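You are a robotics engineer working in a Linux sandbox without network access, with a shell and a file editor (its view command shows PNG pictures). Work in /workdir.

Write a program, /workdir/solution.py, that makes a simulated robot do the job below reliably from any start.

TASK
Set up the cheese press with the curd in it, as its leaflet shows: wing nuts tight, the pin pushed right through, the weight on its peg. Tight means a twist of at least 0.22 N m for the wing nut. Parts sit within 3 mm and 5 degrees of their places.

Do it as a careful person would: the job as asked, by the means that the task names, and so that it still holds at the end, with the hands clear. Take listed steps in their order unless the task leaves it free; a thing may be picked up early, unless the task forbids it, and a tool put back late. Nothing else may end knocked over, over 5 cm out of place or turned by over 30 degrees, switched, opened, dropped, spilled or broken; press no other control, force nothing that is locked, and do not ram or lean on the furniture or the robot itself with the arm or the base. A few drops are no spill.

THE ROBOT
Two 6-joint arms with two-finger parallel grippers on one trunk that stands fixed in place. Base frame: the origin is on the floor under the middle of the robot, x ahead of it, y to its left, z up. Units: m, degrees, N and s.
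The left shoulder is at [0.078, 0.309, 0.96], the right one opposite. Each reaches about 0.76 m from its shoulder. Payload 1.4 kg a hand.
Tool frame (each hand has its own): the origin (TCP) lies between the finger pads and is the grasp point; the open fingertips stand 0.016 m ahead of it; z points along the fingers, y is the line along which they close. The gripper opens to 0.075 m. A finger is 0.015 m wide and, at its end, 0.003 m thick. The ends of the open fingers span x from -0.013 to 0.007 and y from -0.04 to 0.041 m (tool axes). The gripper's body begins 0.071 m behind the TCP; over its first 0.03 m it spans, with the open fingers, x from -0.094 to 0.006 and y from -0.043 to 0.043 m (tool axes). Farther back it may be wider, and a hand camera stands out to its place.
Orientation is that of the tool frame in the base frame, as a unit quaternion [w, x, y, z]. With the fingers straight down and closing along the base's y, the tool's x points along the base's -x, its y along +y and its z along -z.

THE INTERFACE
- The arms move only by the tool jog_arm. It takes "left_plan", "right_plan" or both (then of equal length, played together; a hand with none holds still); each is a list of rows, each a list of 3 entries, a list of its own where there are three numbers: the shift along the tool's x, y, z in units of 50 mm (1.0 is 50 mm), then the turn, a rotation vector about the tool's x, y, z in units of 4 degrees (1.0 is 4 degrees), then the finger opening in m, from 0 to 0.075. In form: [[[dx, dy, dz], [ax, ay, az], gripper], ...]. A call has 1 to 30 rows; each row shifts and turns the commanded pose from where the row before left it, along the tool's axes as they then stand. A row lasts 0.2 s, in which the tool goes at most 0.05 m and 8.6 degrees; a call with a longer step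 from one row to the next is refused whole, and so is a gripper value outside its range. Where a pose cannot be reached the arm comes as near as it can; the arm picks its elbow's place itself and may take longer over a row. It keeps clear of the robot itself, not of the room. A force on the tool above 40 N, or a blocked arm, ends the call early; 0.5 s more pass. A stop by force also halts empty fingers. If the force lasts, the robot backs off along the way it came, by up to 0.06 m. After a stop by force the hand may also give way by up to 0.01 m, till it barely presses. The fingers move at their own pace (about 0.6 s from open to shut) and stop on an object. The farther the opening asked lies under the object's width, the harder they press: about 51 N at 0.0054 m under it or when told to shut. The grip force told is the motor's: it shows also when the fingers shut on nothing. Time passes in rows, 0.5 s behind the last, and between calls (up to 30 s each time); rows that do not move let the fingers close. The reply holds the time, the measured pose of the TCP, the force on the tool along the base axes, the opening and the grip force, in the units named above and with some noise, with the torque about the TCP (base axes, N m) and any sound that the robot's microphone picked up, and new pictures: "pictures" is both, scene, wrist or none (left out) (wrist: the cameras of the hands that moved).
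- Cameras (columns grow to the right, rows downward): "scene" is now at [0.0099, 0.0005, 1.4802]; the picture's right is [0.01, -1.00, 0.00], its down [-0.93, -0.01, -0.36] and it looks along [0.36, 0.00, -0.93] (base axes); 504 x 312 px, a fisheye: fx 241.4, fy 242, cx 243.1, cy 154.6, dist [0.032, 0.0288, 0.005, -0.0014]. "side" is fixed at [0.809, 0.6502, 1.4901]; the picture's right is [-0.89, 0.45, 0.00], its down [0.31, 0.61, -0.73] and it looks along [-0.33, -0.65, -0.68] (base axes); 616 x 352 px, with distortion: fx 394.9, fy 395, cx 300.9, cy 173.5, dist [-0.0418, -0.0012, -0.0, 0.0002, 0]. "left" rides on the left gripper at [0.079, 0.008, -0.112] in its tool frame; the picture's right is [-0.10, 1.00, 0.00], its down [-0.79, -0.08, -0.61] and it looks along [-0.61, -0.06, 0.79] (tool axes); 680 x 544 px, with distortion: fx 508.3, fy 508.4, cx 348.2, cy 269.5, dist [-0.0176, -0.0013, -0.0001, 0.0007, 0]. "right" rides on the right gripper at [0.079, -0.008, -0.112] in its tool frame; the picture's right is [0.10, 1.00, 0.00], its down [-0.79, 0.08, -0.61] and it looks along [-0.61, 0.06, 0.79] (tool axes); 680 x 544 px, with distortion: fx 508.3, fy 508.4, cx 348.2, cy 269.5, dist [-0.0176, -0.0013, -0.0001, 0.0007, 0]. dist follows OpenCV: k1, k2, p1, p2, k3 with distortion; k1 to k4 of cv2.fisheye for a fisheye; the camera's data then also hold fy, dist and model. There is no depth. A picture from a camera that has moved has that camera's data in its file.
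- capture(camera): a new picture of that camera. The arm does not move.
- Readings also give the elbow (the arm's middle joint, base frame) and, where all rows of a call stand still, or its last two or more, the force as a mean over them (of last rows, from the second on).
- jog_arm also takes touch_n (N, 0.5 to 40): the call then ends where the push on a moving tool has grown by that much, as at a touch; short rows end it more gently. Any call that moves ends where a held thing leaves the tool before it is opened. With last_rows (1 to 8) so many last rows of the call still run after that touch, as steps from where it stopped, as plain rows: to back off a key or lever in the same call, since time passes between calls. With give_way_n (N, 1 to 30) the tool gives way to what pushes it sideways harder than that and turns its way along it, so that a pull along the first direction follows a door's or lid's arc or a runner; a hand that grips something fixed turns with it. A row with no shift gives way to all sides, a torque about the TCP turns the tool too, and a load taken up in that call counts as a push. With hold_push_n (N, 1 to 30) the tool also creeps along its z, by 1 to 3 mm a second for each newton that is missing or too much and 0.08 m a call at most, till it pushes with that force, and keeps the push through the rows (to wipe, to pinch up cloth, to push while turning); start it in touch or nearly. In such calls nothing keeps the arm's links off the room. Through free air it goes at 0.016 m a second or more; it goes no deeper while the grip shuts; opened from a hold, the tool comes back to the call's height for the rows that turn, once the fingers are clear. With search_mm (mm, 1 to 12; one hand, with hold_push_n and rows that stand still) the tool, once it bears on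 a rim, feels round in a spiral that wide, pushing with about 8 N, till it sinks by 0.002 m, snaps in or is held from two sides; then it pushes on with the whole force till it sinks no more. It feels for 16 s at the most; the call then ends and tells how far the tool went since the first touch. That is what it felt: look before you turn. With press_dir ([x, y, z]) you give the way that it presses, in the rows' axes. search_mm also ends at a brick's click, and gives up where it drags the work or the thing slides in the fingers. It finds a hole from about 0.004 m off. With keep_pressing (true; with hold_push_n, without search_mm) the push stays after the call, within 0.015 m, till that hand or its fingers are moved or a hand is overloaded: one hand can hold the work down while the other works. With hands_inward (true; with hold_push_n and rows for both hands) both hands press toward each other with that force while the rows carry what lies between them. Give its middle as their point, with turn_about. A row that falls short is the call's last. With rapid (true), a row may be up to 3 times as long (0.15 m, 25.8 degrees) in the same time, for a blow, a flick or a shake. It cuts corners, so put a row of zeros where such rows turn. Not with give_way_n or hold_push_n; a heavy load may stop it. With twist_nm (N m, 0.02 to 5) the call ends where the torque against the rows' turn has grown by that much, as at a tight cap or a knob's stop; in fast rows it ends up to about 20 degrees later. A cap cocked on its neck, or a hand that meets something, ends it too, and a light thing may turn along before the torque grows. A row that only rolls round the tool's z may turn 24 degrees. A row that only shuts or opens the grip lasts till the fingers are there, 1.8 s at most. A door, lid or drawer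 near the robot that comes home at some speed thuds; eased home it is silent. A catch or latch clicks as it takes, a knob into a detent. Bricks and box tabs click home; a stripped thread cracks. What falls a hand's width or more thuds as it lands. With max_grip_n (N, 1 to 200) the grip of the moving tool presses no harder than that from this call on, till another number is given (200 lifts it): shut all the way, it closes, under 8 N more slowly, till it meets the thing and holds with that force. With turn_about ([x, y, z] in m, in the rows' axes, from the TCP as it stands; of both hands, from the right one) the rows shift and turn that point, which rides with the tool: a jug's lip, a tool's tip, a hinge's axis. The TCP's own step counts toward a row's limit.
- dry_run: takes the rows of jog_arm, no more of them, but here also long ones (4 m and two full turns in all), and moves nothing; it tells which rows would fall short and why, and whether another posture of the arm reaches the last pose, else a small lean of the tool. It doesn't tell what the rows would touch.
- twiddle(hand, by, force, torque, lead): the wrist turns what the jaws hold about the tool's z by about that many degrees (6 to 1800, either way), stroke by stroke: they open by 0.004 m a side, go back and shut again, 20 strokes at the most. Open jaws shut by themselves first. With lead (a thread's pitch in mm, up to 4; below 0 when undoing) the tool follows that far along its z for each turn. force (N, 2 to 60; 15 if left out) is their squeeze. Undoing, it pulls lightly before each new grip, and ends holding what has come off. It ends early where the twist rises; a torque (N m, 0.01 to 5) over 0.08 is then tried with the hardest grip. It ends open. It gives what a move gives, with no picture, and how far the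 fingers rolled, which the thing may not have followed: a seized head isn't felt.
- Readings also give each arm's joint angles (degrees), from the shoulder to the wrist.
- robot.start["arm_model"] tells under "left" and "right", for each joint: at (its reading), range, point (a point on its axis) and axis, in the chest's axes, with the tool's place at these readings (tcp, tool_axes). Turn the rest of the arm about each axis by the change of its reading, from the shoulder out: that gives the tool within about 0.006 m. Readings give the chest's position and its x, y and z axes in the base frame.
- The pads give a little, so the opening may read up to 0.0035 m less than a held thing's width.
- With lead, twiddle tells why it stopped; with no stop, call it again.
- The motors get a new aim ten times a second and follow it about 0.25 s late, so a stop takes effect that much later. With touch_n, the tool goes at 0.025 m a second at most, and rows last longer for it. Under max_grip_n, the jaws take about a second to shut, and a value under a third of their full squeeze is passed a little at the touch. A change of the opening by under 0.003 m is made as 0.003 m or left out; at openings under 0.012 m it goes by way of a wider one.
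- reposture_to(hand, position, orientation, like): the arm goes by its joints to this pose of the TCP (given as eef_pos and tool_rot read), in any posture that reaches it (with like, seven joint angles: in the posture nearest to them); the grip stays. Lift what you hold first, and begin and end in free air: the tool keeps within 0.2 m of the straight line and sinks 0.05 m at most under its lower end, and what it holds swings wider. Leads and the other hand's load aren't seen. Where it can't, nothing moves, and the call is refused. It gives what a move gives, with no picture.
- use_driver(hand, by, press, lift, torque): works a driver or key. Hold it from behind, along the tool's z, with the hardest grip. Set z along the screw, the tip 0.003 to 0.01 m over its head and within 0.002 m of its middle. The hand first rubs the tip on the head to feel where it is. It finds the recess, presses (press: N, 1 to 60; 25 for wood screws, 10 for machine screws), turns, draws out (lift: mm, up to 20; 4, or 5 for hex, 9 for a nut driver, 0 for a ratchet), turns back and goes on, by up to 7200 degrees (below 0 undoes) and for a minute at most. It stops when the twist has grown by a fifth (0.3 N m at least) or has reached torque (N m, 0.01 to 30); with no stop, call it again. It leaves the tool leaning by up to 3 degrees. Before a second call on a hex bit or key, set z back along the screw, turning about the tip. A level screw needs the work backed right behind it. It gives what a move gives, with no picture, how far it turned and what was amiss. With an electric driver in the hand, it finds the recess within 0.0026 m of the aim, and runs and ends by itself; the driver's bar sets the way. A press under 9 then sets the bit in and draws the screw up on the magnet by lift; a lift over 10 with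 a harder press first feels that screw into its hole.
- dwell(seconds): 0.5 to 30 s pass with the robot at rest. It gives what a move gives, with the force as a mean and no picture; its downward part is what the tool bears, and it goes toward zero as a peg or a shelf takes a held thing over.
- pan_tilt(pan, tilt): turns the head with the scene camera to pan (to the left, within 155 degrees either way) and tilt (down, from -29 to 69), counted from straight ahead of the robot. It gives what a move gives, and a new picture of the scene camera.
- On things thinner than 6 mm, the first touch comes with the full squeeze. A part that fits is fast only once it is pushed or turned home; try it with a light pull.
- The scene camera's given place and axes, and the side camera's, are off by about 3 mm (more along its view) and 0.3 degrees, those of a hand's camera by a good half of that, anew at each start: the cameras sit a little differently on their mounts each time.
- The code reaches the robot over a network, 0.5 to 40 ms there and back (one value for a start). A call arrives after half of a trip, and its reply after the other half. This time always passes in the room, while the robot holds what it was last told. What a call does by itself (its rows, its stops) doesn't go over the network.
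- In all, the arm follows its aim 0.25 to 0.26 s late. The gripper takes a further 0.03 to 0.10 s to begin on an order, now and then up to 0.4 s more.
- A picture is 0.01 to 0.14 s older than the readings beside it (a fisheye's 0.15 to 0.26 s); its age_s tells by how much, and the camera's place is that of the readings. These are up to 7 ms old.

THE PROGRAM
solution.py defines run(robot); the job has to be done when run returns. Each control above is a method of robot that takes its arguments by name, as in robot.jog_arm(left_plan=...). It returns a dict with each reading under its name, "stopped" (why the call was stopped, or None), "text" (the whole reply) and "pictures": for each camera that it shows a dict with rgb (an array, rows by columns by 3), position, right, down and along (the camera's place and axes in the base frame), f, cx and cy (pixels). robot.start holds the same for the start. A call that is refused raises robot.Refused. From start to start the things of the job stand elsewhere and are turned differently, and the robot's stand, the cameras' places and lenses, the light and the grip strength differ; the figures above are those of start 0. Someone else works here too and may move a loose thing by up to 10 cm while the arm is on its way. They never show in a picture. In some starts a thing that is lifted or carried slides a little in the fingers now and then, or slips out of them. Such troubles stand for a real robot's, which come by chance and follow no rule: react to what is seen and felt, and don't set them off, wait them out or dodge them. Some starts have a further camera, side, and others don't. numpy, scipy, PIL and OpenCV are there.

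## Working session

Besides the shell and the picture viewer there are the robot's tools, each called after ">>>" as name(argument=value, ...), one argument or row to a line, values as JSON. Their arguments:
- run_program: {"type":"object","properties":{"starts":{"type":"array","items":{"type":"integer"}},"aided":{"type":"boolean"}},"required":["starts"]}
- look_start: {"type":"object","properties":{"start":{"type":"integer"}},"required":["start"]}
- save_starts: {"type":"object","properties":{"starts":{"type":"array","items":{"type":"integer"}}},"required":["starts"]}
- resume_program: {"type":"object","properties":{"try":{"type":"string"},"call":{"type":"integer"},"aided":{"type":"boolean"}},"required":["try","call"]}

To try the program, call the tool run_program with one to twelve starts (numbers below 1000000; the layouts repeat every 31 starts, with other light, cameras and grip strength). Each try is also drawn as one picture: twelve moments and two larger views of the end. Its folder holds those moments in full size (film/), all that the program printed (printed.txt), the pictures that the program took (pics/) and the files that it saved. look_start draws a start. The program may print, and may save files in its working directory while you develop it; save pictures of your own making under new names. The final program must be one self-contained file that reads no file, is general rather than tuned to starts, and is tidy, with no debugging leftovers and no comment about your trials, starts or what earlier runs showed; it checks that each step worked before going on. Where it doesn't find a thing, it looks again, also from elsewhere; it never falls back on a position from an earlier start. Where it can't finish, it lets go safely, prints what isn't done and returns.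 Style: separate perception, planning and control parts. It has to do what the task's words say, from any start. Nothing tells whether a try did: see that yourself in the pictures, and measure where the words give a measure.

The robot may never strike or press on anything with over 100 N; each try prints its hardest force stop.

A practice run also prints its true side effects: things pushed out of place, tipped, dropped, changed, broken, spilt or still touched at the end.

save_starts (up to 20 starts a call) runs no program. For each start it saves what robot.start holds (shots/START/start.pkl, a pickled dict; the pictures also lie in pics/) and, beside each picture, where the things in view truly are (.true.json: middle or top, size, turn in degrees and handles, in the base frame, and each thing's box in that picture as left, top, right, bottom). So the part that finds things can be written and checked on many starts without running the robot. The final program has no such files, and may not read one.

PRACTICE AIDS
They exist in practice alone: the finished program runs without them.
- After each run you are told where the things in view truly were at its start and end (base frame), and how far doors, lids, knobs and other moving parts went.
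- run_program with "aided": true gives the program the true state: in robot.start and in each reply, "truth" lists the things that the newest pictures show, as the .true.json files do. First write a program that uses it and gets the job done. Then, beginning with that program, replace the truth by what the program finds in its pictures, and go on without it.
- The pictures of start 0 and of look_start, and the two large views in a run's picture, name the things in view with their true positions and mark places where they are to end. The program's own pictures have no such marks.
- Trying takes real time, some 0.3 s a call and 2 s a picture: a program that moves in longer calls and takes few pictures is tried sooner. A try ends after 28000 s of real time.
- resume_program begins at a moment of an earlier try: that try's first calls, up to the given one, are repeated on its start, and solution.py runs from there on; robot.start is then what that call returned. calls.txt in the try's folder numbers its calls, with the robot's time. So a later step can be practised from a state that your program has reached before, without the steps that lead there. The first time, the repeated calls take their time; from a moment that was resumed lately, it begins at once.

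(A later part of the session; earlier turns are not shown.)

```bash
cd /workdir; cp -r src tmp/src_051; cat > tmp/e1.py <<'E'
import sys; sys.path.insert(0,'/workdir/dev')
from ed import *
# --- A: anchor
cut('70_','    def rest(self, arm):','    def ease(','''    def anchor(self, arm):
        """Rows only tell steps. This gives the robot the pose itself from which the next ones are meant to start."""
        x, y, z, w = Rotation.from_matrix(arm.command_pose[:3, :3]).as_quat()
        with contextlib.suppress(self.robot.Refused):
            self.note(self.robot.reposture_to(hand=arm.hand, position=arm.command_pose[:3, 3].tolist(),
                                              orientation=[w, x, y, z], like=np.insert(arm.command / DEG, 2, 0).tolist()))

''')
sub('70_','''                    self.rest(arm)
''','''                    arm.rest_command()
                    self.anchor(arm)
''')
sub('70_','''        arm.learn(0.5)
''','''        if np.abs(arm.friction.droop() + arm.aim - arm.posture.read)[:3].max() > 1.2 * DEG:
            self.anchor(arm)
            arm.friction.wander(1)
        arm.learn(0.5)
''')
# --- B: scene
sub('26_','''        return [thing for thing in self.things if isinstance(thing.parent, Thing) or thing.kind == "base"]
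''','''        return [part for base in self.all("base") for part in self.group(base)]

    def group(self, thing):
        """A thing and all that it bears."""
        return [thing] + [part for borne in self.things if borne.parent is thing for part in self.group(borne)]

    def shifting(self, host):
        """What a touch on a host may shift: the base, and the lever within its play."""
        return self.all("base") + [host] * (host.kind == "lever")
''')
cut('26_','''    def group(self, thing):
        """The base stands''','    def fit(self','')
cut('26_','    def confirm(','    def locate(','''    def tint(self, thing, views):
        """How well the colours in the views speak for the thing."""
        points, votes = carry(thing.pose(), thing.shape.tinted[:, 0] + MM * thing.shape.tinted[:, 1]), [0]
        for view in views:
            pixels = view.lens.index(carry(inverse(view.pose()), points[view.unhidden(points, self.things)]))
            votes.extend(likeness(thing.shape.stuff)[view.labels(self.wood[view.camera.parent]).ravel()[pixels]])
        return np.mean(votes)

    def confirm(self, thing, views):
        """False if the views show that a part does not sit in the press as is assumed; it then counts as loose."""
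        self.follow(views, self.shifting(thing.parent) + [thing], self.press())
        for shifted in self.shifting(thing.parent):
            self.catch(shifted, views, self.press())
        seated, fit = (thing.local(), thing.error.spread, thing.parent, thing.pivot), self.fit(thing, views)
        shown, play = extent(matches_of(views, [thing], self.things, 3)), 0.0025 + 1.5 * thing.error.spread[:3].max()
        middle, axis = thing.middle(), thing.pose()[:3, 2]
        thing.assume(thing.local(), spread_of([2, 2, 4], 3), thing.parent)
        best = self.catch(thing, views, self.press())
        elsewhere = norm(thing.middle() - middle) > play or angle_between(thing.pose()[:3, 2], axis) > 5 * DEG
        if elsewhere and best > max(fit + 0.2, 0.5) or shown > 40 and (fit if elsewhere else best) < 0.22:
            thing.assume(thing.pose(), LOCATED)
            return False
        thing.assume(*seated)
        return True

    def discover(self, thing, guesses, views):
        """Adds a part to the press if the views clearly show it near one of these poses on its host."""
        def fit_at(guess):
            thing.assume(guess, *seated)
            return self.fit(thing, views)

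        before, seated = self.things, (thing.error.spread, thing.parent, thing.pivot)
        self.things = [other for other in before
                       if other.kind != thing.kind or norm(other.middle() - thing.middle()) > 0.045] + [thing]
        for shifted in self.shifting(thing.parent):
            self.catch(shifted, views, self.press())
        fit_at(max(guesses, key=fit_at))
        if self.catch(thing, views, self.press()) > 0.4 and self.tint(thing, views) > 0 and self.confirm(thing, views):
            return True
        self.things = before
        thing.assume(guesses[0], *seated)
        return False

''')
# --- C: moves
sub('52_','''AT_LEVER, IN_LEVER = 0.0295, 0.025
''','''AT_LEVER, IN_LEVER, IN_SPAN, IN_CHEEK, THROUGH = np.array([29.5, 25, 20, 12.5, 1.5]) * MM
''')
sub('52_','FIRM_TWIST = 0.25','FIRM_TWIST = 0.27')
sub('52_','''    Left to itself, the part makes the turn of its tipping.
''','''    Left to itself, the part makes the turn of its tipping, and may stick at any of the lifts.
''')
sub('52_','''                 spread=SEATED, tipping=np.eye(4)):''','''                 spread=SEATED, tipping=np.eye(4), lifts=(0,)):''')
sub('52_','''        self.thing = None

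''','''        self.guesses = shift(np.outer(lifts, way) * MM) @ tipping @ self.pose
        if len(lifts) > 1:
            self.guesses = (self.guesses[:, None] @ self.turns[:24 // len(symmetries(kind))]).reshape(-1, 4, 4)
        self.thing, self.tried = None, False

    def lift(self):
        """How far the part in this seat still has to go."""
        return (self.thing.local() - self.pose)[:3, 3] @ self.way

''')
sub('52_','''push=2.5, spread=ON_THREAD) for x in RODS],''','''push=2.5, spread=ON_THREAD, lifts=-np.arange(THREAD + 1))
              for x in RODS],''')
sub('52_','''spread=spread_of([0.3, 1.5, 0.3], [0.5, 15, 0.5])),''','''spread=spread_of([0.3, 1.5, 0.3], [0.5, 15, 0.5]), lifts=np.arange(0, 34, 1.5)),''')
cut('52_','class Levelling:','    def table(self, pushing)','''def takes_round(scene, postures, hand, part, pinches):
    """The takes with which a hand gets round a part of the press."""
    space, takes = Space(scene, hand, postures, [part], scene.press()), []
    for pinch in pinches:
        tools = pinch.takes[pinch.clear_of(part.shape)]
        costs = pinch.cost + pick_costs(space, part.pose()[None], tools, pinch.opening)[:, 0]
        takes += [Take(cost, hand, pinch, tool) for cost, tool in zip(costs, tools) if cost < np.inf]
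    return takes


def squeezing(scene, postures, seat):
    """The take with one finger on the pin's head and one behind the fork, clear of where the tip comes out."""
    width = 49 + seat.lift() / MM
    pinch = Pinch((PIVOT[0], 15.5 - width / 2, PIVOT[1]), Y, width, -4.5, margin=7, skew=4, lean=60)
    takes = [take for hand in HANDS for take in takes_round(scene, postures, hand, seat.thing.parent, [pinch])]
    if not takes:
        raise Trouble("no hand can push the pin through")
    return min(takes, key=lambda take: take.cost)


class Levelling:
    """The takes with which a hand can hold the lever while the other one pushes the pin."""

    def __init__(self, scene, postures, hand):
        lever, = scene.all("lever")
        self.chain, self.pusher = (scene.limbs[side].chain for side in (hand, other_than(hand)))
        self.takes = takes_round(scene, postures, hand, lever, LEVELLING_PINCHES)
        self.joints = self.chain.solve(lever.pose() @ np.reshape([take.take for take in self.takes], (-1, 4, 4)))

''')
sub('52_','''        if costs.min() == np.inf:
            raise Trouble(f"the {thing.kind} does not reach its place as it is held")
''','''        if thing is seat.thing:
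            costs += 100 * norm(rotation_vector(goal.poses @ inverse(thing.pose(space.postures))))
        if costs.min() == np.inf:
            raise Trouble(f"the {thing.kind} does not reach its place as it is held")
''')
cut('52_','    def settle(self, postures):','    def sights(','''    def settle(self, postures):
        """The part is let go: it stays about where it is held, but straight and, unless it is the pin, down on its seat."""
        lifts, aside = self.offsets(postures)
        off = self.seat.way * lifts.mean() if self.seat.kind == "pin" else aside.mean(axis=0) / 2
        self.thing.assume(self.seat.tipping @ shift(off) @ self.home, self.seat.spread, self.host,
                          self.seat.foci.mean(axis=0))

''')
# --- D: hands
cut('80_','    def inspect(','    # ---- Taking and letting go','''    def looks(self, thing, radius):
        """Yields views of a thing and of this much room round it: from two sides, and then from three."""
        middle, views = thing.middle(), []
        arm = min(self.arms.values(), key=lambda arm: (bool(self.scene.held(arm.hand)), norm(arm.chain.foot - middle)))
        self.park(self.partner(arm))
        points = np.vstack([carry(thing.pose(), at_most(thing.shape.sparse, 24)[0]),
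                            middle + grid(*[both(radius / 2)] * 2, [0])])
        screens = [(t.shape, t.pose(self.rig.postures())) for t in self.scene.things
                   if t.kind not in (thing.kind, "board")]
        far = 0.2 + 0.6 * (radius + thing.shape.reach)
        for count in range(3):
            if self.watch(arm, points, [view.pose()[:3, 3] for view in views], (far, far + 0.1), screens=screens):
                views.append(self.rig.look(arm.hand))
            if count and views:
                yield views

    def inspect(self, thing, radius):
        """Looks for a thing within a radius of where it was."""
        return any(self.scene.locate(thing, views, radius) for views in self.looks(thing, radius))

    def examine(self, seat):
        """Looks whether a part is in its seat."""
        seat.thing = thing = Thing(seat.kind, seat.guesses[0], seat.spread)
        thing.assume(thing.guess, seat.spread, self.scene.all(seat.host)[0], seat.foci.mean(axis=0))
        return any(self.scene.discover(thing, seat.guesses, views) for views in self.looks(thing, 0.04))

''')
cut('80_','    def pick(self, thing, take):','    def let_go(','''    def seize(self, arm, thing, take):
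        tool = arm.tool()
        self.rig.grip(arm, 0, SQUEEZE.get(thing.kind, 25))
        take.attach(thing, tool, arm.gap)

    def pick(self, thing, take):
        """Takes a thing and lifts it; False if it is no longer where it was."""
        arm = self.arms[take.hand]
        self.scene.failed_takes.append(thing.pose() @ take.take)
        there = self.reach_for(arm, thing, take)
        if there:
            tool, lying = arm.tool(), thing.pose()
            self.seize(arm, thing, take)
            arm.burden = BURDEN.get(thing.kind, 0)
            self.rig.advance(arm, Z * BACK, 0.008)
            if not self.holds(arm) or carry(thing.local(), thing.pivot)[2] > 0.006:
                self.rig.glide(arm, shift(Z * 0.003) @ tool)
                thing.assume(lying, FREE)
                self.let_go(arm)
                raise Trouble(f"the {thing.kind} is not in the hand as it should be")
        self.scene.failed_takes.pop()
        return there

''')
sub('80_','''        scene = self.scene
        self.docking = docking = Docking(self.space(arm, close=scene.press()), scene.held(arm.hand),
                                         scene.all(seat.host)[0], seat, arm.gap)
        self.move(arm, arm.reaching(docking.tool(seat.depth + 0.02)), scene.press())
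''','''        docking = self.dock(arm, seat)
        self.move(arm, arm.reaching(docking.tool(seat.depth + 0.02)), self.scene.press())
''')
sub('80_','''    def present(self, arm, seat):''','''    def dock(self, arm, seat):
        scene, seat.tried = self.scene, True
        self.docking = Docking(self.space(arm, close=scene.press()), scene.held(arm.hand), scene.all(seat.host)[0],
                               seat, arm.gap)
        return self.docking

    def present(self, arm, seat):''')
cut('80_','''        scene, thing, (base,) = self.scene, self.docking.thing''','''        return self.docking.errors(self.rig.postures())

    def enter''','''        scene, thing = self.scene, self.docking.thing
        views = [self.rig.look(hand) for hand in self.docking.eyes]
        things, doubts = scene.press() + [thing], scene.shifting(self.docking.host) + [thing]
        scene.follow(views, doubts, things, (reach, reach // 2))
        for doubted in doubts:
            if scene.catch(doubted, views, things) < (0.45 if doubted.kind == "base" else 0.22):
                raise Trouble(f"the {doubted.kind} is not where it should be")
        scene.follow(views, things, things, (3, 3))
''')
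sub('80_','''    def back_out(self, arm):''','''    def hang_weight(self, arm):
        """Brings the weight onto its peg, and by it swings the lever to the middle of its play."""
        self.insert(arm)
        docking, lever = self.docking, self.docking.host
        for _ in range(4):
            aside = carry(lever.local(), docking.home[:3, 3])[1]
            if abs(aside) < 1.5 * MM:
                break
            across, before = lever.parent.pose()[:3, 1], arm.tool()
            self.rig.ease(arm, docking.tool(MM), shift(-aside * across) @ docking.tool(MM), MM)
            swing = (arm.tool() - before)[:3, 3] @ across / ((LEVER_PEG - LEVER_HOLE[0]) * MM)
            lever.assume(lever.local() @ turn(Z * swing, lever.pivot), PINNED, lever.parent, lever.pivot)
            self.measure()

    def back_out(self, arm):''')
sub('80_','''            raise Trouble(f"the {docking.thing.kind} does not sit well")
''','''            raise Trouble(f"the {docking.thing.kind} does not sit well")
        docking.seat.thing = docking.thing
''')
cut('80_','''        Tells the lift, which is infinite''','    def start_pin(','''        Tells the last lift at which the pin has been seen in line with its hole.
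        """
        lift, aside, _ = self.measure()
        sense, lifts = np.sign(lift - end), [np.inf]
        while aside < np.interp(self.docking.seat.depth - lift, [0.001, 0.004], [0.002, 0.004]):
            lifts.append(lift)
            if sense * (lift - end) < 0 or len(lifts) > 4 and sense * (lifts[-4] - lift) < MM:
                break
            self.rig.send({arm: self.wriggle_rows(arm, sense * PIN_PUSH)})
            lift, aside, _ = self.measure()
        self.rig.relax(arm)
        return lifts[-1]

''')
cut('80_','    def insert_pin(','    # ---- The wing nuts','''    def work_pin(self, arm):
        """Works the pin on through the lever and into the second cheek, as far as that goes well."""
        with contextlib.suppress(Trouble):
            for _ in range(3):
                if self.wriggle(arm, AT_LEVER) > IN_LEVER:
                    self.thread_lever(arm)
                    self.attend(arm)
                if self.wriggle(arm, IN_CHEEK) < IN_SPAN:
                    break

    def insert_pin(self, arm):
        pin = self.docking.thing
        pin.assume(pin.local(), spread_of(0.7, 0.6), arm.hand, pin.pivot)
        self.start_pin(arm)
        self.work_pin(arm)

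    def resume_pin(self, seat, take):
        """Takes a pin that still stands far out of the fork by its head again, and works it on."""
        arm, pin = self.arms[take.hand], seat.thing
        if self.reach_for(arm, pin, take):
            self.seize(arm, pin, take)
            pin.assume(pin.local(), spread_of(0.7, 0.6), arm.hand, pin.pivot)
            try:
                self.dock(arm, seat)
                self.attend(arm)
                self.work_pin(arm)
            finally:
                self.docking = None
                pin.assume(pin.pose(self.rig.postures()), LOCATED)
                self.let_go(arm)

    def squeeze_pin(self, seat, take):
        """Presses the pin home between the fingers, which puts no load on the press."""
        arm, bridge, lift = self.arms[take.hand], seat.thing.parent, seat.lift()
        if self.reach_for(arm, bridge, take):
            tool = arm.tool()
            try:
                self.rig.grip(arm, take.pinch.width + 0.002, 200)
                for closed in np.arange(0.002, lift + 0.011, 0.004):
                    arm.opening = take.pinch.width - closed
                    self.rig.glide(arm, shift(bridge.pose()[:3, 1] * min(closed - 0.002, lift) / 2) @ tool)
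            finally:
                self.let_go(arm)

''')
# --- job
sub('90_','''                steps.append(("tightening the nut", functools.partial(self.tighten, seat)))
''','''                steps.append(("tightening the nut", functools.partial(self.tighten, seat)))
            if seat.kind == "pin":
                steps.append(("pushing the pin through", functools.partial(self.push_through, seat)))
''')
cut('90_','    def install(self, seat):','\n\ndef run(','''    def install(self, seat):
        """Brings a part into its seat, unless an earlier try has left it there."""
        hands, (base,) = self.hands, self.scene.all("base")
        base.assume(levelled(base.pose()), STANDING)
        if seat.tried and hands.examine(seat):
            return
        arm = self.fetch(seat)
        hands.present(arm, seat)
        {"pin": hands.insert_pin, "weight": hands.hang_weight}.get(seat.kind, hands.insert)(arm)
        hands.leave(arm)

    def tighten(self, seat):
        if seat.tried > 1 and not self.hands.examine(seat):
            raise Trouble("the nut is not on its rod")
        turning = Turning(self.scene, self.hands.parked(), seat)
        for _ in range(100):
            if self.hands.screw(seat.thing, *turning.take(seat.thing)):
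                return
        raise Trouble("the nut does not get tight")

    def push_through(self, seat):
        hands, scene = self.hands, self.scene
        for _ in range(6):
            if not hands.examine(seat):
                raise Trouble("the pin is not in the fork")
            if seat.lift() < THROUGH:
                return
            if seat.lift() < IN_SPAN:
                hands.squeeze_pin(seat, squeezing(scene, hands.parked(), seat))
                continue
            goal = goal_of(seat, seat.thing.parent.pose())
            take, = Mover(scene, hands.parked(), seat.thing).takes(seat.thing.pose()[None], goal)
            if take.hand:
                hands.resume_pin(seat, take)
        raise Trouble("the pin does not go right through")
''')
sub('90_','''        if seat.tried > 1 and not self.hands.examine(seat):
            raise Trouble("the nut is not on its rod")
''','''        if not self.hands.examine(seat):
            raise Trouble("the nut is not on its rod")
''')
E
python tmp/e1.py && ./build.sh dev/harness.py dev/x_run.py; cat dev/dry.py; cat dev/fake.py
```

```text
"""dry run without perception: dry.py [-v] START|ckpath ...  (runs /workdir/solution.py's run on the kinematic fake)"""
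import sys, os, runpy, pickle, traceback; sys.path[:0] = ['/workdir/dev', '/workdir/tmp']
import numpy as np, fake
def dry(arg, verbose):
    G = {'__name__': 'sol'}; exec(compile(open(os.environ.get('SOL', '/workdir/solution.py')).read(), 'solution.py', 'exec'), G); S = G['_S']
    s = int(arg.split('_start')[1].split('/')[0]) if '/' in arg else int(arg)
    robot = fake.Fake(s % 31); DEG = G['DEG']
    class V:
        def __init__(v, cam, post): v.camera, v.postures = cam, post
        def pose(v): return v.camera.pose(v.postures)
    G['Rig'].look = lambda r, h: V(r.arms[h].limb.camera, r.postures())
    G['Scene'].follow = lambda *a, **k: None; G['matches_of'] = lambda *a: []; G['Scene'].review = lambda *a: None; G['Scene'].catch = G['Scene'].fit = lambda *a: 1; G['Scene'].locate = lambda *a: True; S['last'] = ''
    G['Rig'].scrub = lambda *a: None; G['BURDEN'].clear(); ex = G['Arm'].exerting; G['Arm'].exerting = lambda a, q, f, *r: np.linalg.solve(a.chain.screws(q), np.r_[f * 0.001, 0, 0, 0]) * (np.linalg.norm(f) < 4)
    G['checkpoint'] = lambda label, **k: G['say']('== CK', label) if verbose else None
    if not verbose:
        G['say'] = lambda *a: print(*[str(x)[:170] for x in a]) if any(w in str(a) for w in os.environ.get('SHOW', '!!,NO VIEW,stage,level').split(',')) else None
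    reach = G['Hands'].reach_for
    def reach_for(h, arm, t, take): robot.width = take.pinch.width - 0.001; return reach(h, arm, t, take)
    G['Hands'].reach_for = reach_for
    def begin(_):
        S['robot'] = robot
        if '/' in arg:
            job, label, extra = G['undump'](arg); fresh = G['seats']()
            for a, b in zip(fresh, job.seats): a.thing = b.thing
            job.seats = fresh; job.scene.__dict__.setdefault("failed_takes", [])
            for h, a in job.rig.arms.items():
                if not hasattr(a, 'friction'): a.friction, a.play = G['Friction'](), np.zeros(6)
                robot.T[h], robot.q[h] = a.command_pose.copy(), a.posture.read.copy()
            robot.r.update(job.rig.reading)
        else:
            import sv
            _, sc, _ = sv.found(s); job, label, extra = G['Job'](robot), 'survey', {}; job.done = 1
            job.scene.table.__dict__.update(near=sc.table.near, left=sc.table.left, right=sc.table.right, leaflets=sc.table.leaflets)
            S['job'] = job; job.scene.unseen_height = 0.16; job.hands.park(); job.scene.unseen_height = 0
            job.scene.things = [G['Thing'](t.kind, t.pose(), G['FREE']) for t in sc.things]
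        S['job'] = job
        return job, label, extra
    rec = G['Job'].recover
    def recover(job):
        if job.mishaps == 1: G['dump']((job, 'fail', {}), f'/workdir/tmp/j/base_start{s}/fail.pkl')
        rec(job)
    G['Job'].recover = recover
    G['begin'] = begin; t0 = os.times()[0]
    try: G['run'](robot)
    except Exception: print(traceback.format_exc()[-600:]); sys.exit()
    print(f'--- {s}: t {robot.r["t"]:.0f} cpu {os.times()[0]-t0:.0f} done {sum(bool(x.thing) for x in S["job"].seats)}', flush=True)
if __name__ == '__main__':
    os.chdir('/workdir/tmp')
    for a in sys.argv[1:]:
        if a != '-v': dry(a, '-v' in sys.argv)
"""kinematic stand-in for the robot: catches bugs before a real run"""
import pickle,sys,numpy as np
sys.path.insert(0,'/workdir/dev'); import lib as L
from scipy.spatial.transform import Rotation
class Fake:
    class Refused(Exception): pass
    width=0.01
    def __init__(s,n):
        s.n=n
        s.start=pickle.load(open(f'/workdir/shots/{n}/start.pkl','rb')); s.r={k:v for k,v in s.start.items() if k!='pictures'}; s.r['text']=''; s.r['stopped']=None
        s.c={h:L.Chain(s.start,h) for h in L.HANDS}; s.T={h:L.read_tool(s.start,h) for h in L.HANDS}; s.q={h:s.c[h].solve(s.T[h]) for h in L.HANDS}
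    def jog_arm(s,left_plan=None,right_plan=None,**k):
        for h,rows in(('left',left_plan),('right',right_plan)):
            if not rows: continue
            assert len(rows)<=30
            for d,w,g in rows:
                assert np.linalg.norm(d)<=1.0 and np.linalg.norm(w)*4<=(8.6 if np.hypot(w[0],w[1])>1e-9 else 24) and 0<=g<=0.075
                s.T[h]=s.T[h]@L.pose_of(L.rotation(np.array(w)*4*L.DEG),np.array(d)*0.05); c=s.c[h].solve(s.T[h]); assert np.isfinite(c).all()
                p=np.array([0.45,1.4,1.2,1.1,0.8,0.95])*L.DEG; s.q[h]=np.clip(s.q[h],c-p,c+p); s.r['t']+=0.2
            T=s.c[h].tool(s.q[h]); x,y,z,w=Rotation.from_matrix(T[:3,:3]).as_quat()
            s.r.update({h+'_eef_pos':T[:3,3],h+'_tool_rot':[w,x,y,z],h+'_joint angles':np.insert(s.q[h]/L.DEG,2,0),h+'_finger_gap':max(g,s.width if g==0 else 0),h+'_mean force':[0,0,0]})
        s.r['t']+=0.5; s.r['stopped']='torque' if 'twist_nm' in k and np.random.rand()<0.3 else None
        for h in L.HANDS: s.r[h+'_wrist_torque']=[0,0,0.6]
        if s.r['stopped']: h='left' if left_plan else 'right'; s.T[h]=s.c[h].tool(s.q[h])
        s.r.setdefault("x",0); return dict(s.r)
    def capture(s,camera): return dict(pictures=s.start['pictures'])
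    def pan_tilt(s,**k): s.r.setdefault("x",0); return dict(s.r)
    dwell=twiddle=pan_tilt
    def reposture_to(s,hand,**k): s.T[hand]=s.c[hand].tool(s.q[hand]); s.r["stopped"]=None; return dict(s.r)
```

```bash
cd /workdir; export OMP_NUM_THREADS=1 OPENBLAS_NUM_THREADS=1; cat > tmp/e2.py <<'E'
import sys; sys.path.insert(0,'/workdir/dev')
from ed import *
sub('26_','''    def shifting(self, host):''','''    def besides(self, thing):
        """All things but this one, and but what is taken to be one of its kind in its place."""
        return [other for other in self.things
                if other.kind != thing.kind or other.parent in HANDS or norm(other.middle() - thing.middle()) > 0.045]

    def shifting(self, host):''')
sub('26_','''        self.things = [other for other in before
                       if other.kind != thing.kind or norm(other.middle() - thing.middle()) > 0.045] + [thing]
''','''        self.things = self.besides(thing) + [thing]
''')
sub('80_','''for t in self.scene.things
                   if t.kind not in (thing.kind, "board")]''','''for t in self.scene.besides(thing) if t.kind != "board"]''')
sub('80_','''        return any(self.scene.discover(thing, seat.guesses, views) for views in self.looks(thing, 0.04))
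''','''        found = any(self.scene.discover(thing, seat.guesses, views) for views in self.looks(thing, 0.04))
        if not found and seat.kind in ("nut", "pin"):
            self.scene.things = self.scene.besides(thing)
        return found
''')
sub('80_','''        """Looks whether a part is in its seat."""''','''        """Looks whether a part is in its seat. If not, one that might be fast there is forgotten rather than pulled at."""''')
sub('80_','sense, lifts = np.sign(lift - end), [np.inf]','sense, lifts = 1 if end < self.docking.seat.depth else -1, [np.inf]')
sub('80_','''                if self.wriggle(arm, AT_LEVER) > IN_LEVER:
                    self.thread_lever(arm)
''','''                if self.docking.errors(self.rig.postures())[0] > IN_LEVER:
                    with contextlib.suppress(Trouble):
                        self.thread_lever(arm)
''')
cut('90_','        steps = [("finding the parts"','    def attempt(','''        means = {"nut": ("tightening", self.tighten), "pin": ("pushing through", self.push_through)}
        steps = [("finding the parts", self.survey), ("clearing the base", self.clear_base),
                 ("bringing the base within reach", self.bring_base)]
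        for seat in self.seats:
            doing, step = means.get(seat.kind, ("fitting", self.install))
            steps.append((f"{doing} the {seat.kind}", functools.partial(step, seat)))
        return steps + [("taking the hands clear", self.hands.park)]

''')
sub('90_','''        if not self.hands.examine(seat):
            raise Trouble("the nut is not on its rod")
''','''        self.install(seat)
''')
sub('90_','''        for _ in range(6):
            if not hands.examine(seat):
                raise Trouble("the pin is not in the fork")
''','''        if not seat.tried:
            self.install(seat)
        for _ in range(6):
            self.install(seat)
''')
sub('dev/fake.py','def reposture_to(s,hand,**k): s.T[hand]=s.c[hand].tool(s.q[hand]);','def reposture_to(s,hand,position,orientation,**k): s.T[hand]=L.read_tool({"h_eef_pos":position,"h_tool_rot":orientation},"h");')
sub('dev/dry.py',"    reach = G['Hands'].reach_for\n","""    lifts = [24, 12, 0]; disc = G['Scene'].discover; G['Scene'].tint = lambda *a: 1
    G['Scene'].discover = lambda sc, t, g, v: disc(sc, t, g[[int(lifts.pop(0) / 1.5) * 4]], v) if t.kind == 'pin' and lifts else t.kind in ('nut', 'pin') and disc(sc, t, g, v)
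    reach = G['Hands'].reach_for
""")
sub('dev/dry.py',"a.thing = b.thing","a.thing, a.tried = b.thing, getattr(b, 'tried', False)")
sub('dev/harness.py',"a.thing = b.thing","a.thing, a.tried = b.thing, getattr(b, 'tried', False)")
open('/workdir/dev/harness.py','a').write('''trace(Scene, 'discover', lambda s, r, t, g, v: f'discover {t.kind} {r} views {len(v)} fit {s.fit(t, v):.2f} tint {s.tint(t, v):.2f} local {t.local()[:3, 3] / MM}')
_anchor = Rig.anchor
def _anchored(self, arm):
    before, lag = arm.tool(), arm.friction.droop() + arm.aim - arm.posture.read; _anchor(self, arm)
    say(f'    anchor {arm.hand} moved', (arm.tool() - before)[:3, 3] / MM, 'lag', lag[:3] / DEG, (arm.friction.droop() + arm.aim - arm.posture.read)[:3] / DEG)
Rig.anchor = _anchored
_squeezing = squeezing
def squeezing(scene, postures, seat):
    r = _squeezing(scene, postures, seat); say(f'squeeze {r.hand} lift {seat.lift() / MM:.1f} cost {r.cost:.1f} tilt {angle_between(r.take[:3, 2], -Z)/DEG:.0f}'); return r
trace(Rig, 'glide', lambda s, r, arm, *a: 0.03 < arm.opening < arm.gap - 0.001 and f'    closing {arm.opening / MM:.1f} gap {arm.gap / MM:.1f} force {s.reading[arm.hand + "_gripper_force"]}')
trace(Hands, 'hang_weight', lambda s, r, arm: f'hung, peg aside {carry(s.docking.host.local(), s.docking.home[:3, 3])[1] / MM:.1f}')
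''')
E
python tmp/e2.py && ./build.sh dev/harness.py dev/x_run.py; time SHOW='!!,NO VIEW,squeeze,hung,anchor,level' python dev/dry.py 0 2>&1 | cut -c1-170 | tail -20
```

```text
    anchor right moved [0. 0. 0.] lag [ 0.05 -0.01 -0.21] [ 0.05 -0.01 -0.21]
    anchor right moved [0. 0. 0.] lag [ 0.05 -0.02 -0.2 ] [ 0.05 -0.02 -0.2 ]
    anchor left moved [0. 0. 0.] lag [-0.07 -0.03 -0.18] [-0.07 -0.03 -0.18]
    anchor right moved [0. 0. 0.] lag [-0.01 -0.03 -0.19] [-0.01 -0.03 -0.19]
    anchor right moved [0. 0. 0.] lag [-0.   -0.03 -0.19] [-0.   -0.03 -0.19]
    anchor right moved [0. 0. 0.] lag [ 0.01 -0.03 -0.18] [ 0.01 -0.03 -0.18]
    anchor right moved [0. 0. 0.] lag [ 0.01 -0.03 -0.18] [ 0.01 -0.03 -0.18]
    anchor right moved [0. 0. 0.] lag [ 0.02 -0.04 -0.18] [ 0.02 -0.04 -0.18]
    anchor right moved [0. 0. 0.] lag [ 0.41  4.3  -7.23] [ 0.41  4.3  -7.23]
    anchor right moved [0. 0. 0.] lag [ 0.18  3.47 -5.83] [ 0.18  3.47 -5.83]
    anchor right moved [0. 0. 0.] lag [-0.02 -0.05 -0.16] [-0.02 -0.05 -0.16]
    anchor right moved [0. 0. 0.] lag [ 0.06 -0.05 -0.16] [ 0.06 -0.05 -0.16]
level right pinch 1 cost 0.9 with gap 0.9
squeeze left lift 12.0 cost 0.4 tilt 30
hung, peg aside 0.0
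--- 0: t 1575 cpu 46 done 13
real	0m49.423s
user	0m47.228s
sys	0m0.572s
```

```bash
cd /workdir; export OMP_NUM_THREADS=1 OPENBLAS_NUM_THREADS=1; cat > tmp/d1.py <<'E'
import sys,re; sys.path.insert(0,'/workdir/dev')
from hlib import *
res={}
for s in sys.argv[1:]:
    d=f'/workdir/runs/051_start{s}'; step=0; picks={}
    for l in open(d+'/log.txt'):
        if m:=re.search(r'CK (\d+)',l): step=int(m[1])
        if m:=re.search(r'v(\d+) (\w+) fit \S+/\S+ lift',l): picks.setdefault(step,int(m[1]))
        if m:=re.search(r'v(\d+) base fit \S+/\S+ moved',l): picks[step+.5]=int(m[1])
    for step,n in picks.items():
        for i,seat in enumerate(seats()):
            sc,views,*_=undump(f'{d}/v{n:03d}.pkl')
            host=[t for t in sc.press() if t.kind==seat.host]
            if not host: continue
            t=Thing(seat.kind,seat.guesses[0],seat.spread); t.assume(t.guess,seat.spread,host[0],seat.foci.mean(axis=0))
            there=any(o.kind==t.kind and norm(o.middle()-t.middle())<0.045 for o in sc.press())
            if any(o.parent in HANDS and norm(o.middle(views[0].postures)-t.middle())<0.06 and o.kind==t.kind for o in sc.things): continue
            if there and len(sc.press())-1-i>3 or not there and i>len(sc.press())+1: continue
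            rest=sc.besides(t)+[t]
            if min(extent(matches_of([v],[t],rest,3)) for v in views)<8: continue
            log={}; c,tn=sc.catch,sc.tint
            def catch(x,v,seen=None):
                r=c(x,v,seen)
                if x is t and not log: log['f']=(r,tn(x,v),extent(matches_of(v,[t],sc.things,3)))
                return r
            sc.catch=catch
            r=sc.discover(t,seat.guesses,views)
            res.setdefault((seat.kind,there),[]).append('%.2f/%.1f/%.0f'%log['f']+('' if r==there else f'!{s}:{n}'))
for k in sorted(res): print(k,' '.join(sorted(res[k],reverse=not k[1])[:7]),len(res[k]))
E
(timeout 560 python tmp/d1.py 62 64 > tmp/d1a.txt 2>&1 &  timeout 560 python tmp/d1.py 75 87 > tmp/d1b.txt 2>&1; wait); cat tmp/d1a.txt tmp/d1b.txt | sort
```

```text
                                              ~~~^^
                                              ~~~^^
                      ~~^^^^^^^
                      ~~^^^^^^^
          ~~~^^^
          ~~~^^^
    def now(): return _S['job'].rig.reading['t']
    def now(): return _S['job'].rig.reading['t']
    if s: say(s)
    if s: say(s)
    r=sc.discover(t,seat.guesses,views)
    r=sc.discover(t,seat.guesses,views)
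    with open('log.txt', 'a') as f: _print(f'{now():.0f}', *a, file=f)
    with open('log.txt', 'a') as f: _print(f'{now():.0f}', *a, file=f)
  File "/workdir/dev/hlib.py", line 3155, in now
  File "/workdir/dev/hlib.py", line 3155, in now
  File "/workdir/dev/hlib.py", line 3158, in say
  File "/workdir/dev/hlib.py", line 3158, in say
  File "/workdir/dev/hlib.py", line 3215, in g
  File "/workdir/dev/hlib.py", line 3215, in g
  File "/workdir/tmp/d1.py", line 27, in <module>
  File "/workdir/tmp/d1.py", line 27, in <module>
KeyError: 'job'
KeyError: 'job'
Traceback (most recent call last):
Traceback (most recent call last):
```

```bash
cd /workdir; rm -f log.txt; export OMP_NUM_THREADS=1 OPENBLAS_NUM_THREADS=1; sed -i 's/^res={}/import hlib; hlib.say=lambda *a: None\nres={}/' tmp/d1.py
(timeout 560 python tmp/d1.py 62 64 > tmp/d1a.txt 2>&1 &  timeout 560 python tmp/d1.py 75 87 > tmp/d1b.txt 2>&1; wait); cat tmp/d1a.txt tmp/d1b.txt | sort | head -50
```

```text
('bridge', False) 0.16/-0.3/314 0.15/-0.2/425 0.14/-0.1/289 3
('bridge', False) 0.16/-0.5/317 0.10/-0.3/458 0.10/-0.1/322 3
('bridge', True) 0.70/0.0/112 0.73/0.5/326 0.74/0.5/336 0.78/0.2/146 0.81/0.2/311 0.81/0.2/369 6
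('bridge', True) 0.71/0.4/158 0.72/0.5/275 0.76/0.6/433 0.78/0.3/493 0.81/0.5/393 0.82/0.2/137 6
('curd', False) 0.48/0.7/29!75:41 1
('curd', False) 0.51/0.3/24!62:39 0.46/0.7/19!64:39 2
('curd', True) 0.63/0.2/27 1
('curd', True) 0.63/0.4/26 0.65/-0.3/26!62:52 2
('dish', False) 0.11/-0.8/338 0.09/-0.8/370 2
('dish', False) 0.12/-0.8/353 0.06/-0.8/365 2
('dish', True) 0.65/0.2/93 0.69/0.4/169 0.73/0.6/215 0.75/0.4/185 0.75/0.5/188 0.75/0.5/224 6
('dish', True) 0.67/0.5/176 0.70/0.3/147 0.71/0.0/122 0.73/0.3/219 0.75/0.3/188 0.76/0.4/150 6
('follower', False) 0.56/-0.2/38 0.55/-0.5/49 2
('follower', False) 0.58/-0.7/63 0.49/-0.5/61 2
('follower', True) 0.60/0.6/51 1
('follower', True) 0.72/0.5/86 0.73/0.6/83 0.74/0.7/103 3
('lever', False) 0.27/-0.4/135 0.24/-0.5/191 0.17/-0.5/115 0.16/-0.5/139 4
('lever', False) 0.29/-0.5/146 0.24/-0.2/76 0.21/-0.7/264 0.14/-0.5/149 0.07/-0.7/119 5
('lever', True) 0.56/0.6/208 0.77/0.6/216 0.80/0.6/161 0.82/0.5/201 4
('lever', True) 0.70/0.2/135 0.70/0.2/149 0.71/0.7/239 0.74/0.9/270 4
('mould', True) 0.64/0.5/124 0.68/0.4/147 0.74/0.6/159 0.77/0.8/168 0.79/0.3/88 5
('mould', True) 0.69/0.3/110 0.69/0.7/147 0.70/0.6/99 0.73/0.6/149 0.79/0.5/104 5
('nut', True) 0.47/0.1/72 0.52/0.0/39 0.53/0.4/72 0.54/0.1/67 0.60/0.0/64 5
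('nut', True) 0.49/-0.0/53!64:369 0.54/0.4/134 0.56/0.0/65 3
('pillar', False) 0.40/-0.5/113 0.39/-0.8/50 0.30/-0.5/107 0.27/-0.8/67 4
('pillar', False) 0.62/-0.2/42 0.36/-0.7/86 0.36/-0.4/50 0.24/-0.5/91 0.13/-0.2/60 5
('pillar', True) 0.50/-0.1/21!62:116 0.68/0.3/52 2
('pillar', True) 0.60/0.1/28 0.67/0.0/30 0.69/0.3/59 0.74/0.3/102 0.76/0.3/113 5
('pin', False) 0.16/-0.3/119 1
('pin', False) 0.35/-0.5/69 0.15/-0.3/108 2
('plunger', False) 0.12/-0.5/106 1
('plunger', True) 0.54/-0.5/61!64:569 1
```

```bash
cd /workdir; export OMP_NUM_THREADS=1 OPENBLAS_NUM_THREADS=1; grep -E 'base fit|review|!!|inspect' runs/051_start67/log.txt | cut -c1-130 | head -14; n=$(grep -E 'base fit' runs/051_start67/log.txt | tail -1 | sed -E 's/.*v([0-9]+) .*/\1/'); RAW=1 AT='[-36,0,70]' S=300 N=6 python dev/hv.py 051_start67 $n:60; cp tmp/a.png tmp/a1.png; RAW=1 AT='[0,0,-25]' S=300 N=6 python dev/hv.py 051_start62 39:60 52:60; python - <<'E'
import cv2,numpy as np
a,b=cv2.imread('/workdir/tmp/a1.png'),cv2.imread('/workdir/tmp/a.png'); cv2.imwrite('/workdir/tmp/a.png',np.hstack([a,b]))
E
```

```text
140 inspect base False at [411.1 -35.2 817.5] yaw -91.9 tilt 0.0
150   v6 base fit 0.39/0.30 moved [ 0.2  0.2 -0. ]
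150 inspect base True at [411.9 -33.2 817.5] yaw -93.5 tilt 0.0
164 inspect dish True at [670.2 347.5 759.2] yaw 1.0 tilt 11.3
210 inspect dish True at [582.  311.4 759. ] yaw 0.0 tilt 0.0
270 inspect mould True at [579.1 197.3 776.6] yaw 0.0 tilt 0.5
332 inspect curd True at [494.  394.3 769.4] yaw 0.2 tilt 2.4
379 !! While fitting the curd: the curd does not sit well <leave>.
395   v52 base fit 0.69/0.27 moved [ 1.  -0.1 -0. ]
395 inspect base True at [417.7 -30.2 816.2] yaw -92.5 tilt 0.1
414 inspect curd False at [415.6   5.3 792.5] yaw 132.8 tilt 1.6
427 inspect curd False at [415.6   5.3 792.5] yaw 132.8 tilt 1.6
479 review lever [ 603 -404  769] 0.85, bridge [ 538 -378  780] 0.84, follower [459 286 764] 0.81, pillar [423 359 796] 0.85, pill
502 inspect curd False at [747.9 -38.  767.6] yaw 136.9 tilt 69.7
```

View /workdir/tmp/a.png

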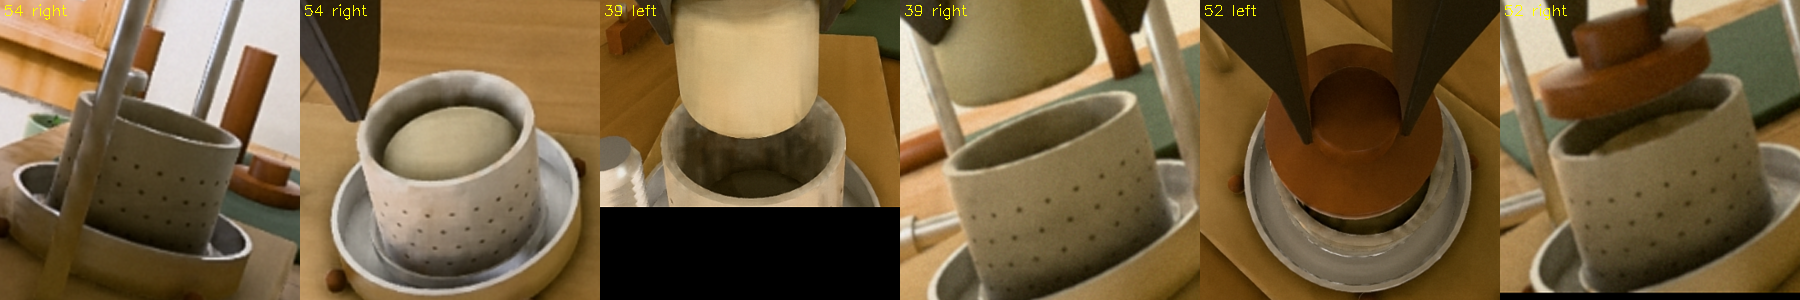

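```bash
cd /workdir; export OMP_NUM_THREADS=1 OPENBLAS_NUM_THREADS=1; cat > tmp/e3.py <<'E'
import sys; sys.path.insert(0,'/workdir/dev')
from ed import *
cut('26_','        fit_at(max(guesses','        self.things = before','''        fit_at(max(guesses, key=fit_at))
        middle, least_tint = thing.middle(), -1 if thing.shape.shiny else 0 if thing.shape.stuff == "red" else -0.3
        if (self.catch(thing, views, self.press()) > 0.4 and norm(thing.middle() - middle) < thing.play()
                and self.tint(thing, views) > least_tint and self.confirm(thing, views)):
            return True
''')
sub('26_','0.0025 + 1.5 * thing.error.spread[:3].max()','thing.play()')
sub('20_','''        return carry(self.pose(postures), self.shape.middle)
''','''        return carry(self.pose(postures), self.shape.middle)

    def play(self):
        """How far from its place a seated part may be seen."""
        return 0.0025 + 1.5 * self.error.spread[:3].max()
''')
sub('26_','''            self.follow(views, [thing], reaches=(4, 3))
''','''            self.catch(thing, views)
''')
cut('80_','''        """Looks whether a part is in its seat.''','    # ---- Taking and letting go','''        """Looks whether a part that is not known to be elsewhere is in its seat.

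        If it does not show, one that might be fast there is forgotten rather than pulled at.
        """
        scene = self.scene
        seat.thing = thing = Thing(seat.kind, seat.guesses[0], seat.spread)
        thing.assume(thing.guess, seat.spread, scene.all(seat.host)[0], seat.foci.mean(axis=0))
        if sum(other.kind == seat.kind for other in scene.besides(thing)) == COUNTS[seat.kind]:
            return False
        found = any(scene.discover(thing, seat.guesses, views) for views in self.looks(thing, 0.04))
        if not found and seat.kind in ("nut", "pin"):
            scene.things = scene.besides(thing)
        return found

''')
E
python tmp/e3.py && ./build.sh dev/harness.py dev/x_run.py; sed -n 160,182p src/50_space.py; (timeout 560 python tmp/d1.py 62 64 67 > tmp/d1a.txt 2>&1 &  timeout 560 python tmp/d1.py 75 79 84 > tmp/d1b.txt 2>&1; wait); cat tmp/d1a.txt tmp/d1b.txt | sort | grep -E '!|pin|curd' | head -50
```

```text
        ordered.append(chosen.pop(int(np.argmin(effort(ordered[-1], np.array(chosen))))))
    return ordered[1:]


def viewpoints(space, lens, points, screens, eyes, rng, distances=(0.22, 0.33)):
    """Postures that show the points past the screens, the best first; they look across the eyes' way."""
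    middle, count = points.mean(axis=0), 4000
    joints = aimed_postures(space.limb, np.tile(middle, (count, 1)), rng.uniform(*distances, count), rng, 0.45)
    cameras = space.chain.tool(joints) @ space.limb.camera.local()
    joints = joints[(space.arm_room(joints) > 0.03) & ((cameras[:, 0, 3] > 0.18) | (cameras[:, 2, 3] > 1))][:500]
    if not len(joints):
        return joints
    quality, ways = sight(space.limb, lens, joints, points)
    places = (space.chain.tool(joints) @ space.limb.camera.local())[:, :3, 3]
    merit = np.clip(4 * ways[:, 0, 2], 0, 1) / norm(places - middle) ** 0.7
    for eye in eyes:
        merit *= np.minimum(np.sin(angle_between(places - middle, eye - middle)), 0.93) + 0.05
    best = np.argsort(-merit * quality.mean(axis=1))[:300]
    best = best[space.room(joints[best], hand_probes(WIDE_OPEN)) > 0.03][:50]
    shown = [np.mean(quality[i] * in_sight(points, places[i], screens, 2 * MM)) for i in best]
    return joints[best[np.argsort(-merit[best] * np.square(shown))]]
('curd', False) 0.51/0.3/24 0.46/0.7/19 0.46/0.2/26 3
('curd', False) 0.69/0.8/35!84:58 0.49/0.4/43 0.48/0.7/29 0.33/0.4/21 4
('curd', True) 0.55/-0.0/26 0.63/0.2/27 2
('curd', True) 0.63/0.4/26 0.65/-0.3/26 2
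('pillar', True) 0.50/-0.1/21!62:116 0.68/0.3/52 2
('pin', False) 0.16/-0.3/106 0.15/-0.3/108 2
('pin', False) 0.16/-0.3/119 1
```

```bash
cd /workdir; export OMP_NUM_THREADS=1 OPENBLAS_NUM_THREADS=1; cat > tmp/d2.py <<'E'
import sys,re; sys.path.insert(0,'/workdir/dev')
from hlib import *
import hlib,viz; hlib.say=lambda *a: None
ims=[]
for s in '62 64 72 75 85 86 87'.split():
    d=f'/workdir/runs/051_start{s}'; step=0; picks={}
    for l in open(d+'/log.txt'):
        if m:=re.search(r'CK (\d+)',l): step=int(m[1])
        if step==17 and (m:=re.search(r'v(\d+) (\w+) fit \S+/\S+ lift',l)): picks[step]=int(m[1])
        if step>=16 and (m:=re.search(r'v(\d+) base fit \S+/\S+ moved',l)): picks[step+.5]=int(m[1])
    for n in picks.values():
        seat=seats()[11]; sc,views,*_=undump(f'{d}/v{n:03d}.pkl')
        t=seat.thing=Thing(seat.kind,seat.guesses[0],seat.spread); t.assume(t.guess,seat.spread,sc.all('bridge')[0],seat.foci.mean(axis=0))
        log={}; c,tn=sc.catch,sc.tint
        def catch(x,v,seen=None):
            r=c(x,v,seen)
            if x is t and not log: log['f']=(r,tn(x,v),extent(matches_of(v,[t],sc.things,3)))
            return r
        sc.catch=catch; t0=time.process_time()
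        r=sc.discover(t,seat.guesses,views); print(s,n,r,'%.2f/%.1f/%.0f'%log['f'],'lift %.1f'%(seat.lift()/MM),'cpu %.1f'%(time.process_time()-t0))
        for v in views:
            if v.lens.shows(v.project(t.middle()),20): ims.append(viz.overlay(v,sc.press(),sc.things,t.middle(),0.04,300,label=f'{s}:{n}',dots=True))
viz.sheet(ims,6)
E
python tmp/d2.py
```

```text
62 490 False 0.00/0.0/0 lift 0.0 cpu 1.2
64 590 True 0.62/0.1/39 lift 3.0 cpu 5.4
64 569 True 0.55/-0.1/32 lift 3.8 cpu 7.1
72 514 False 0.00/0.0/0 lift 0.0 cpu 1.4
75 430 True 0.52/0.1/16 lift 5.0 cpu 8.1
85 460 False 0.00/0.1/0 lift 0.0 cpu 3.7
86 451 False 0.00/0.0/0 lift 0.0 cpu 1.3
87 538 False 0.39/0.1/12 lift 0.0 cpu 6.8
```

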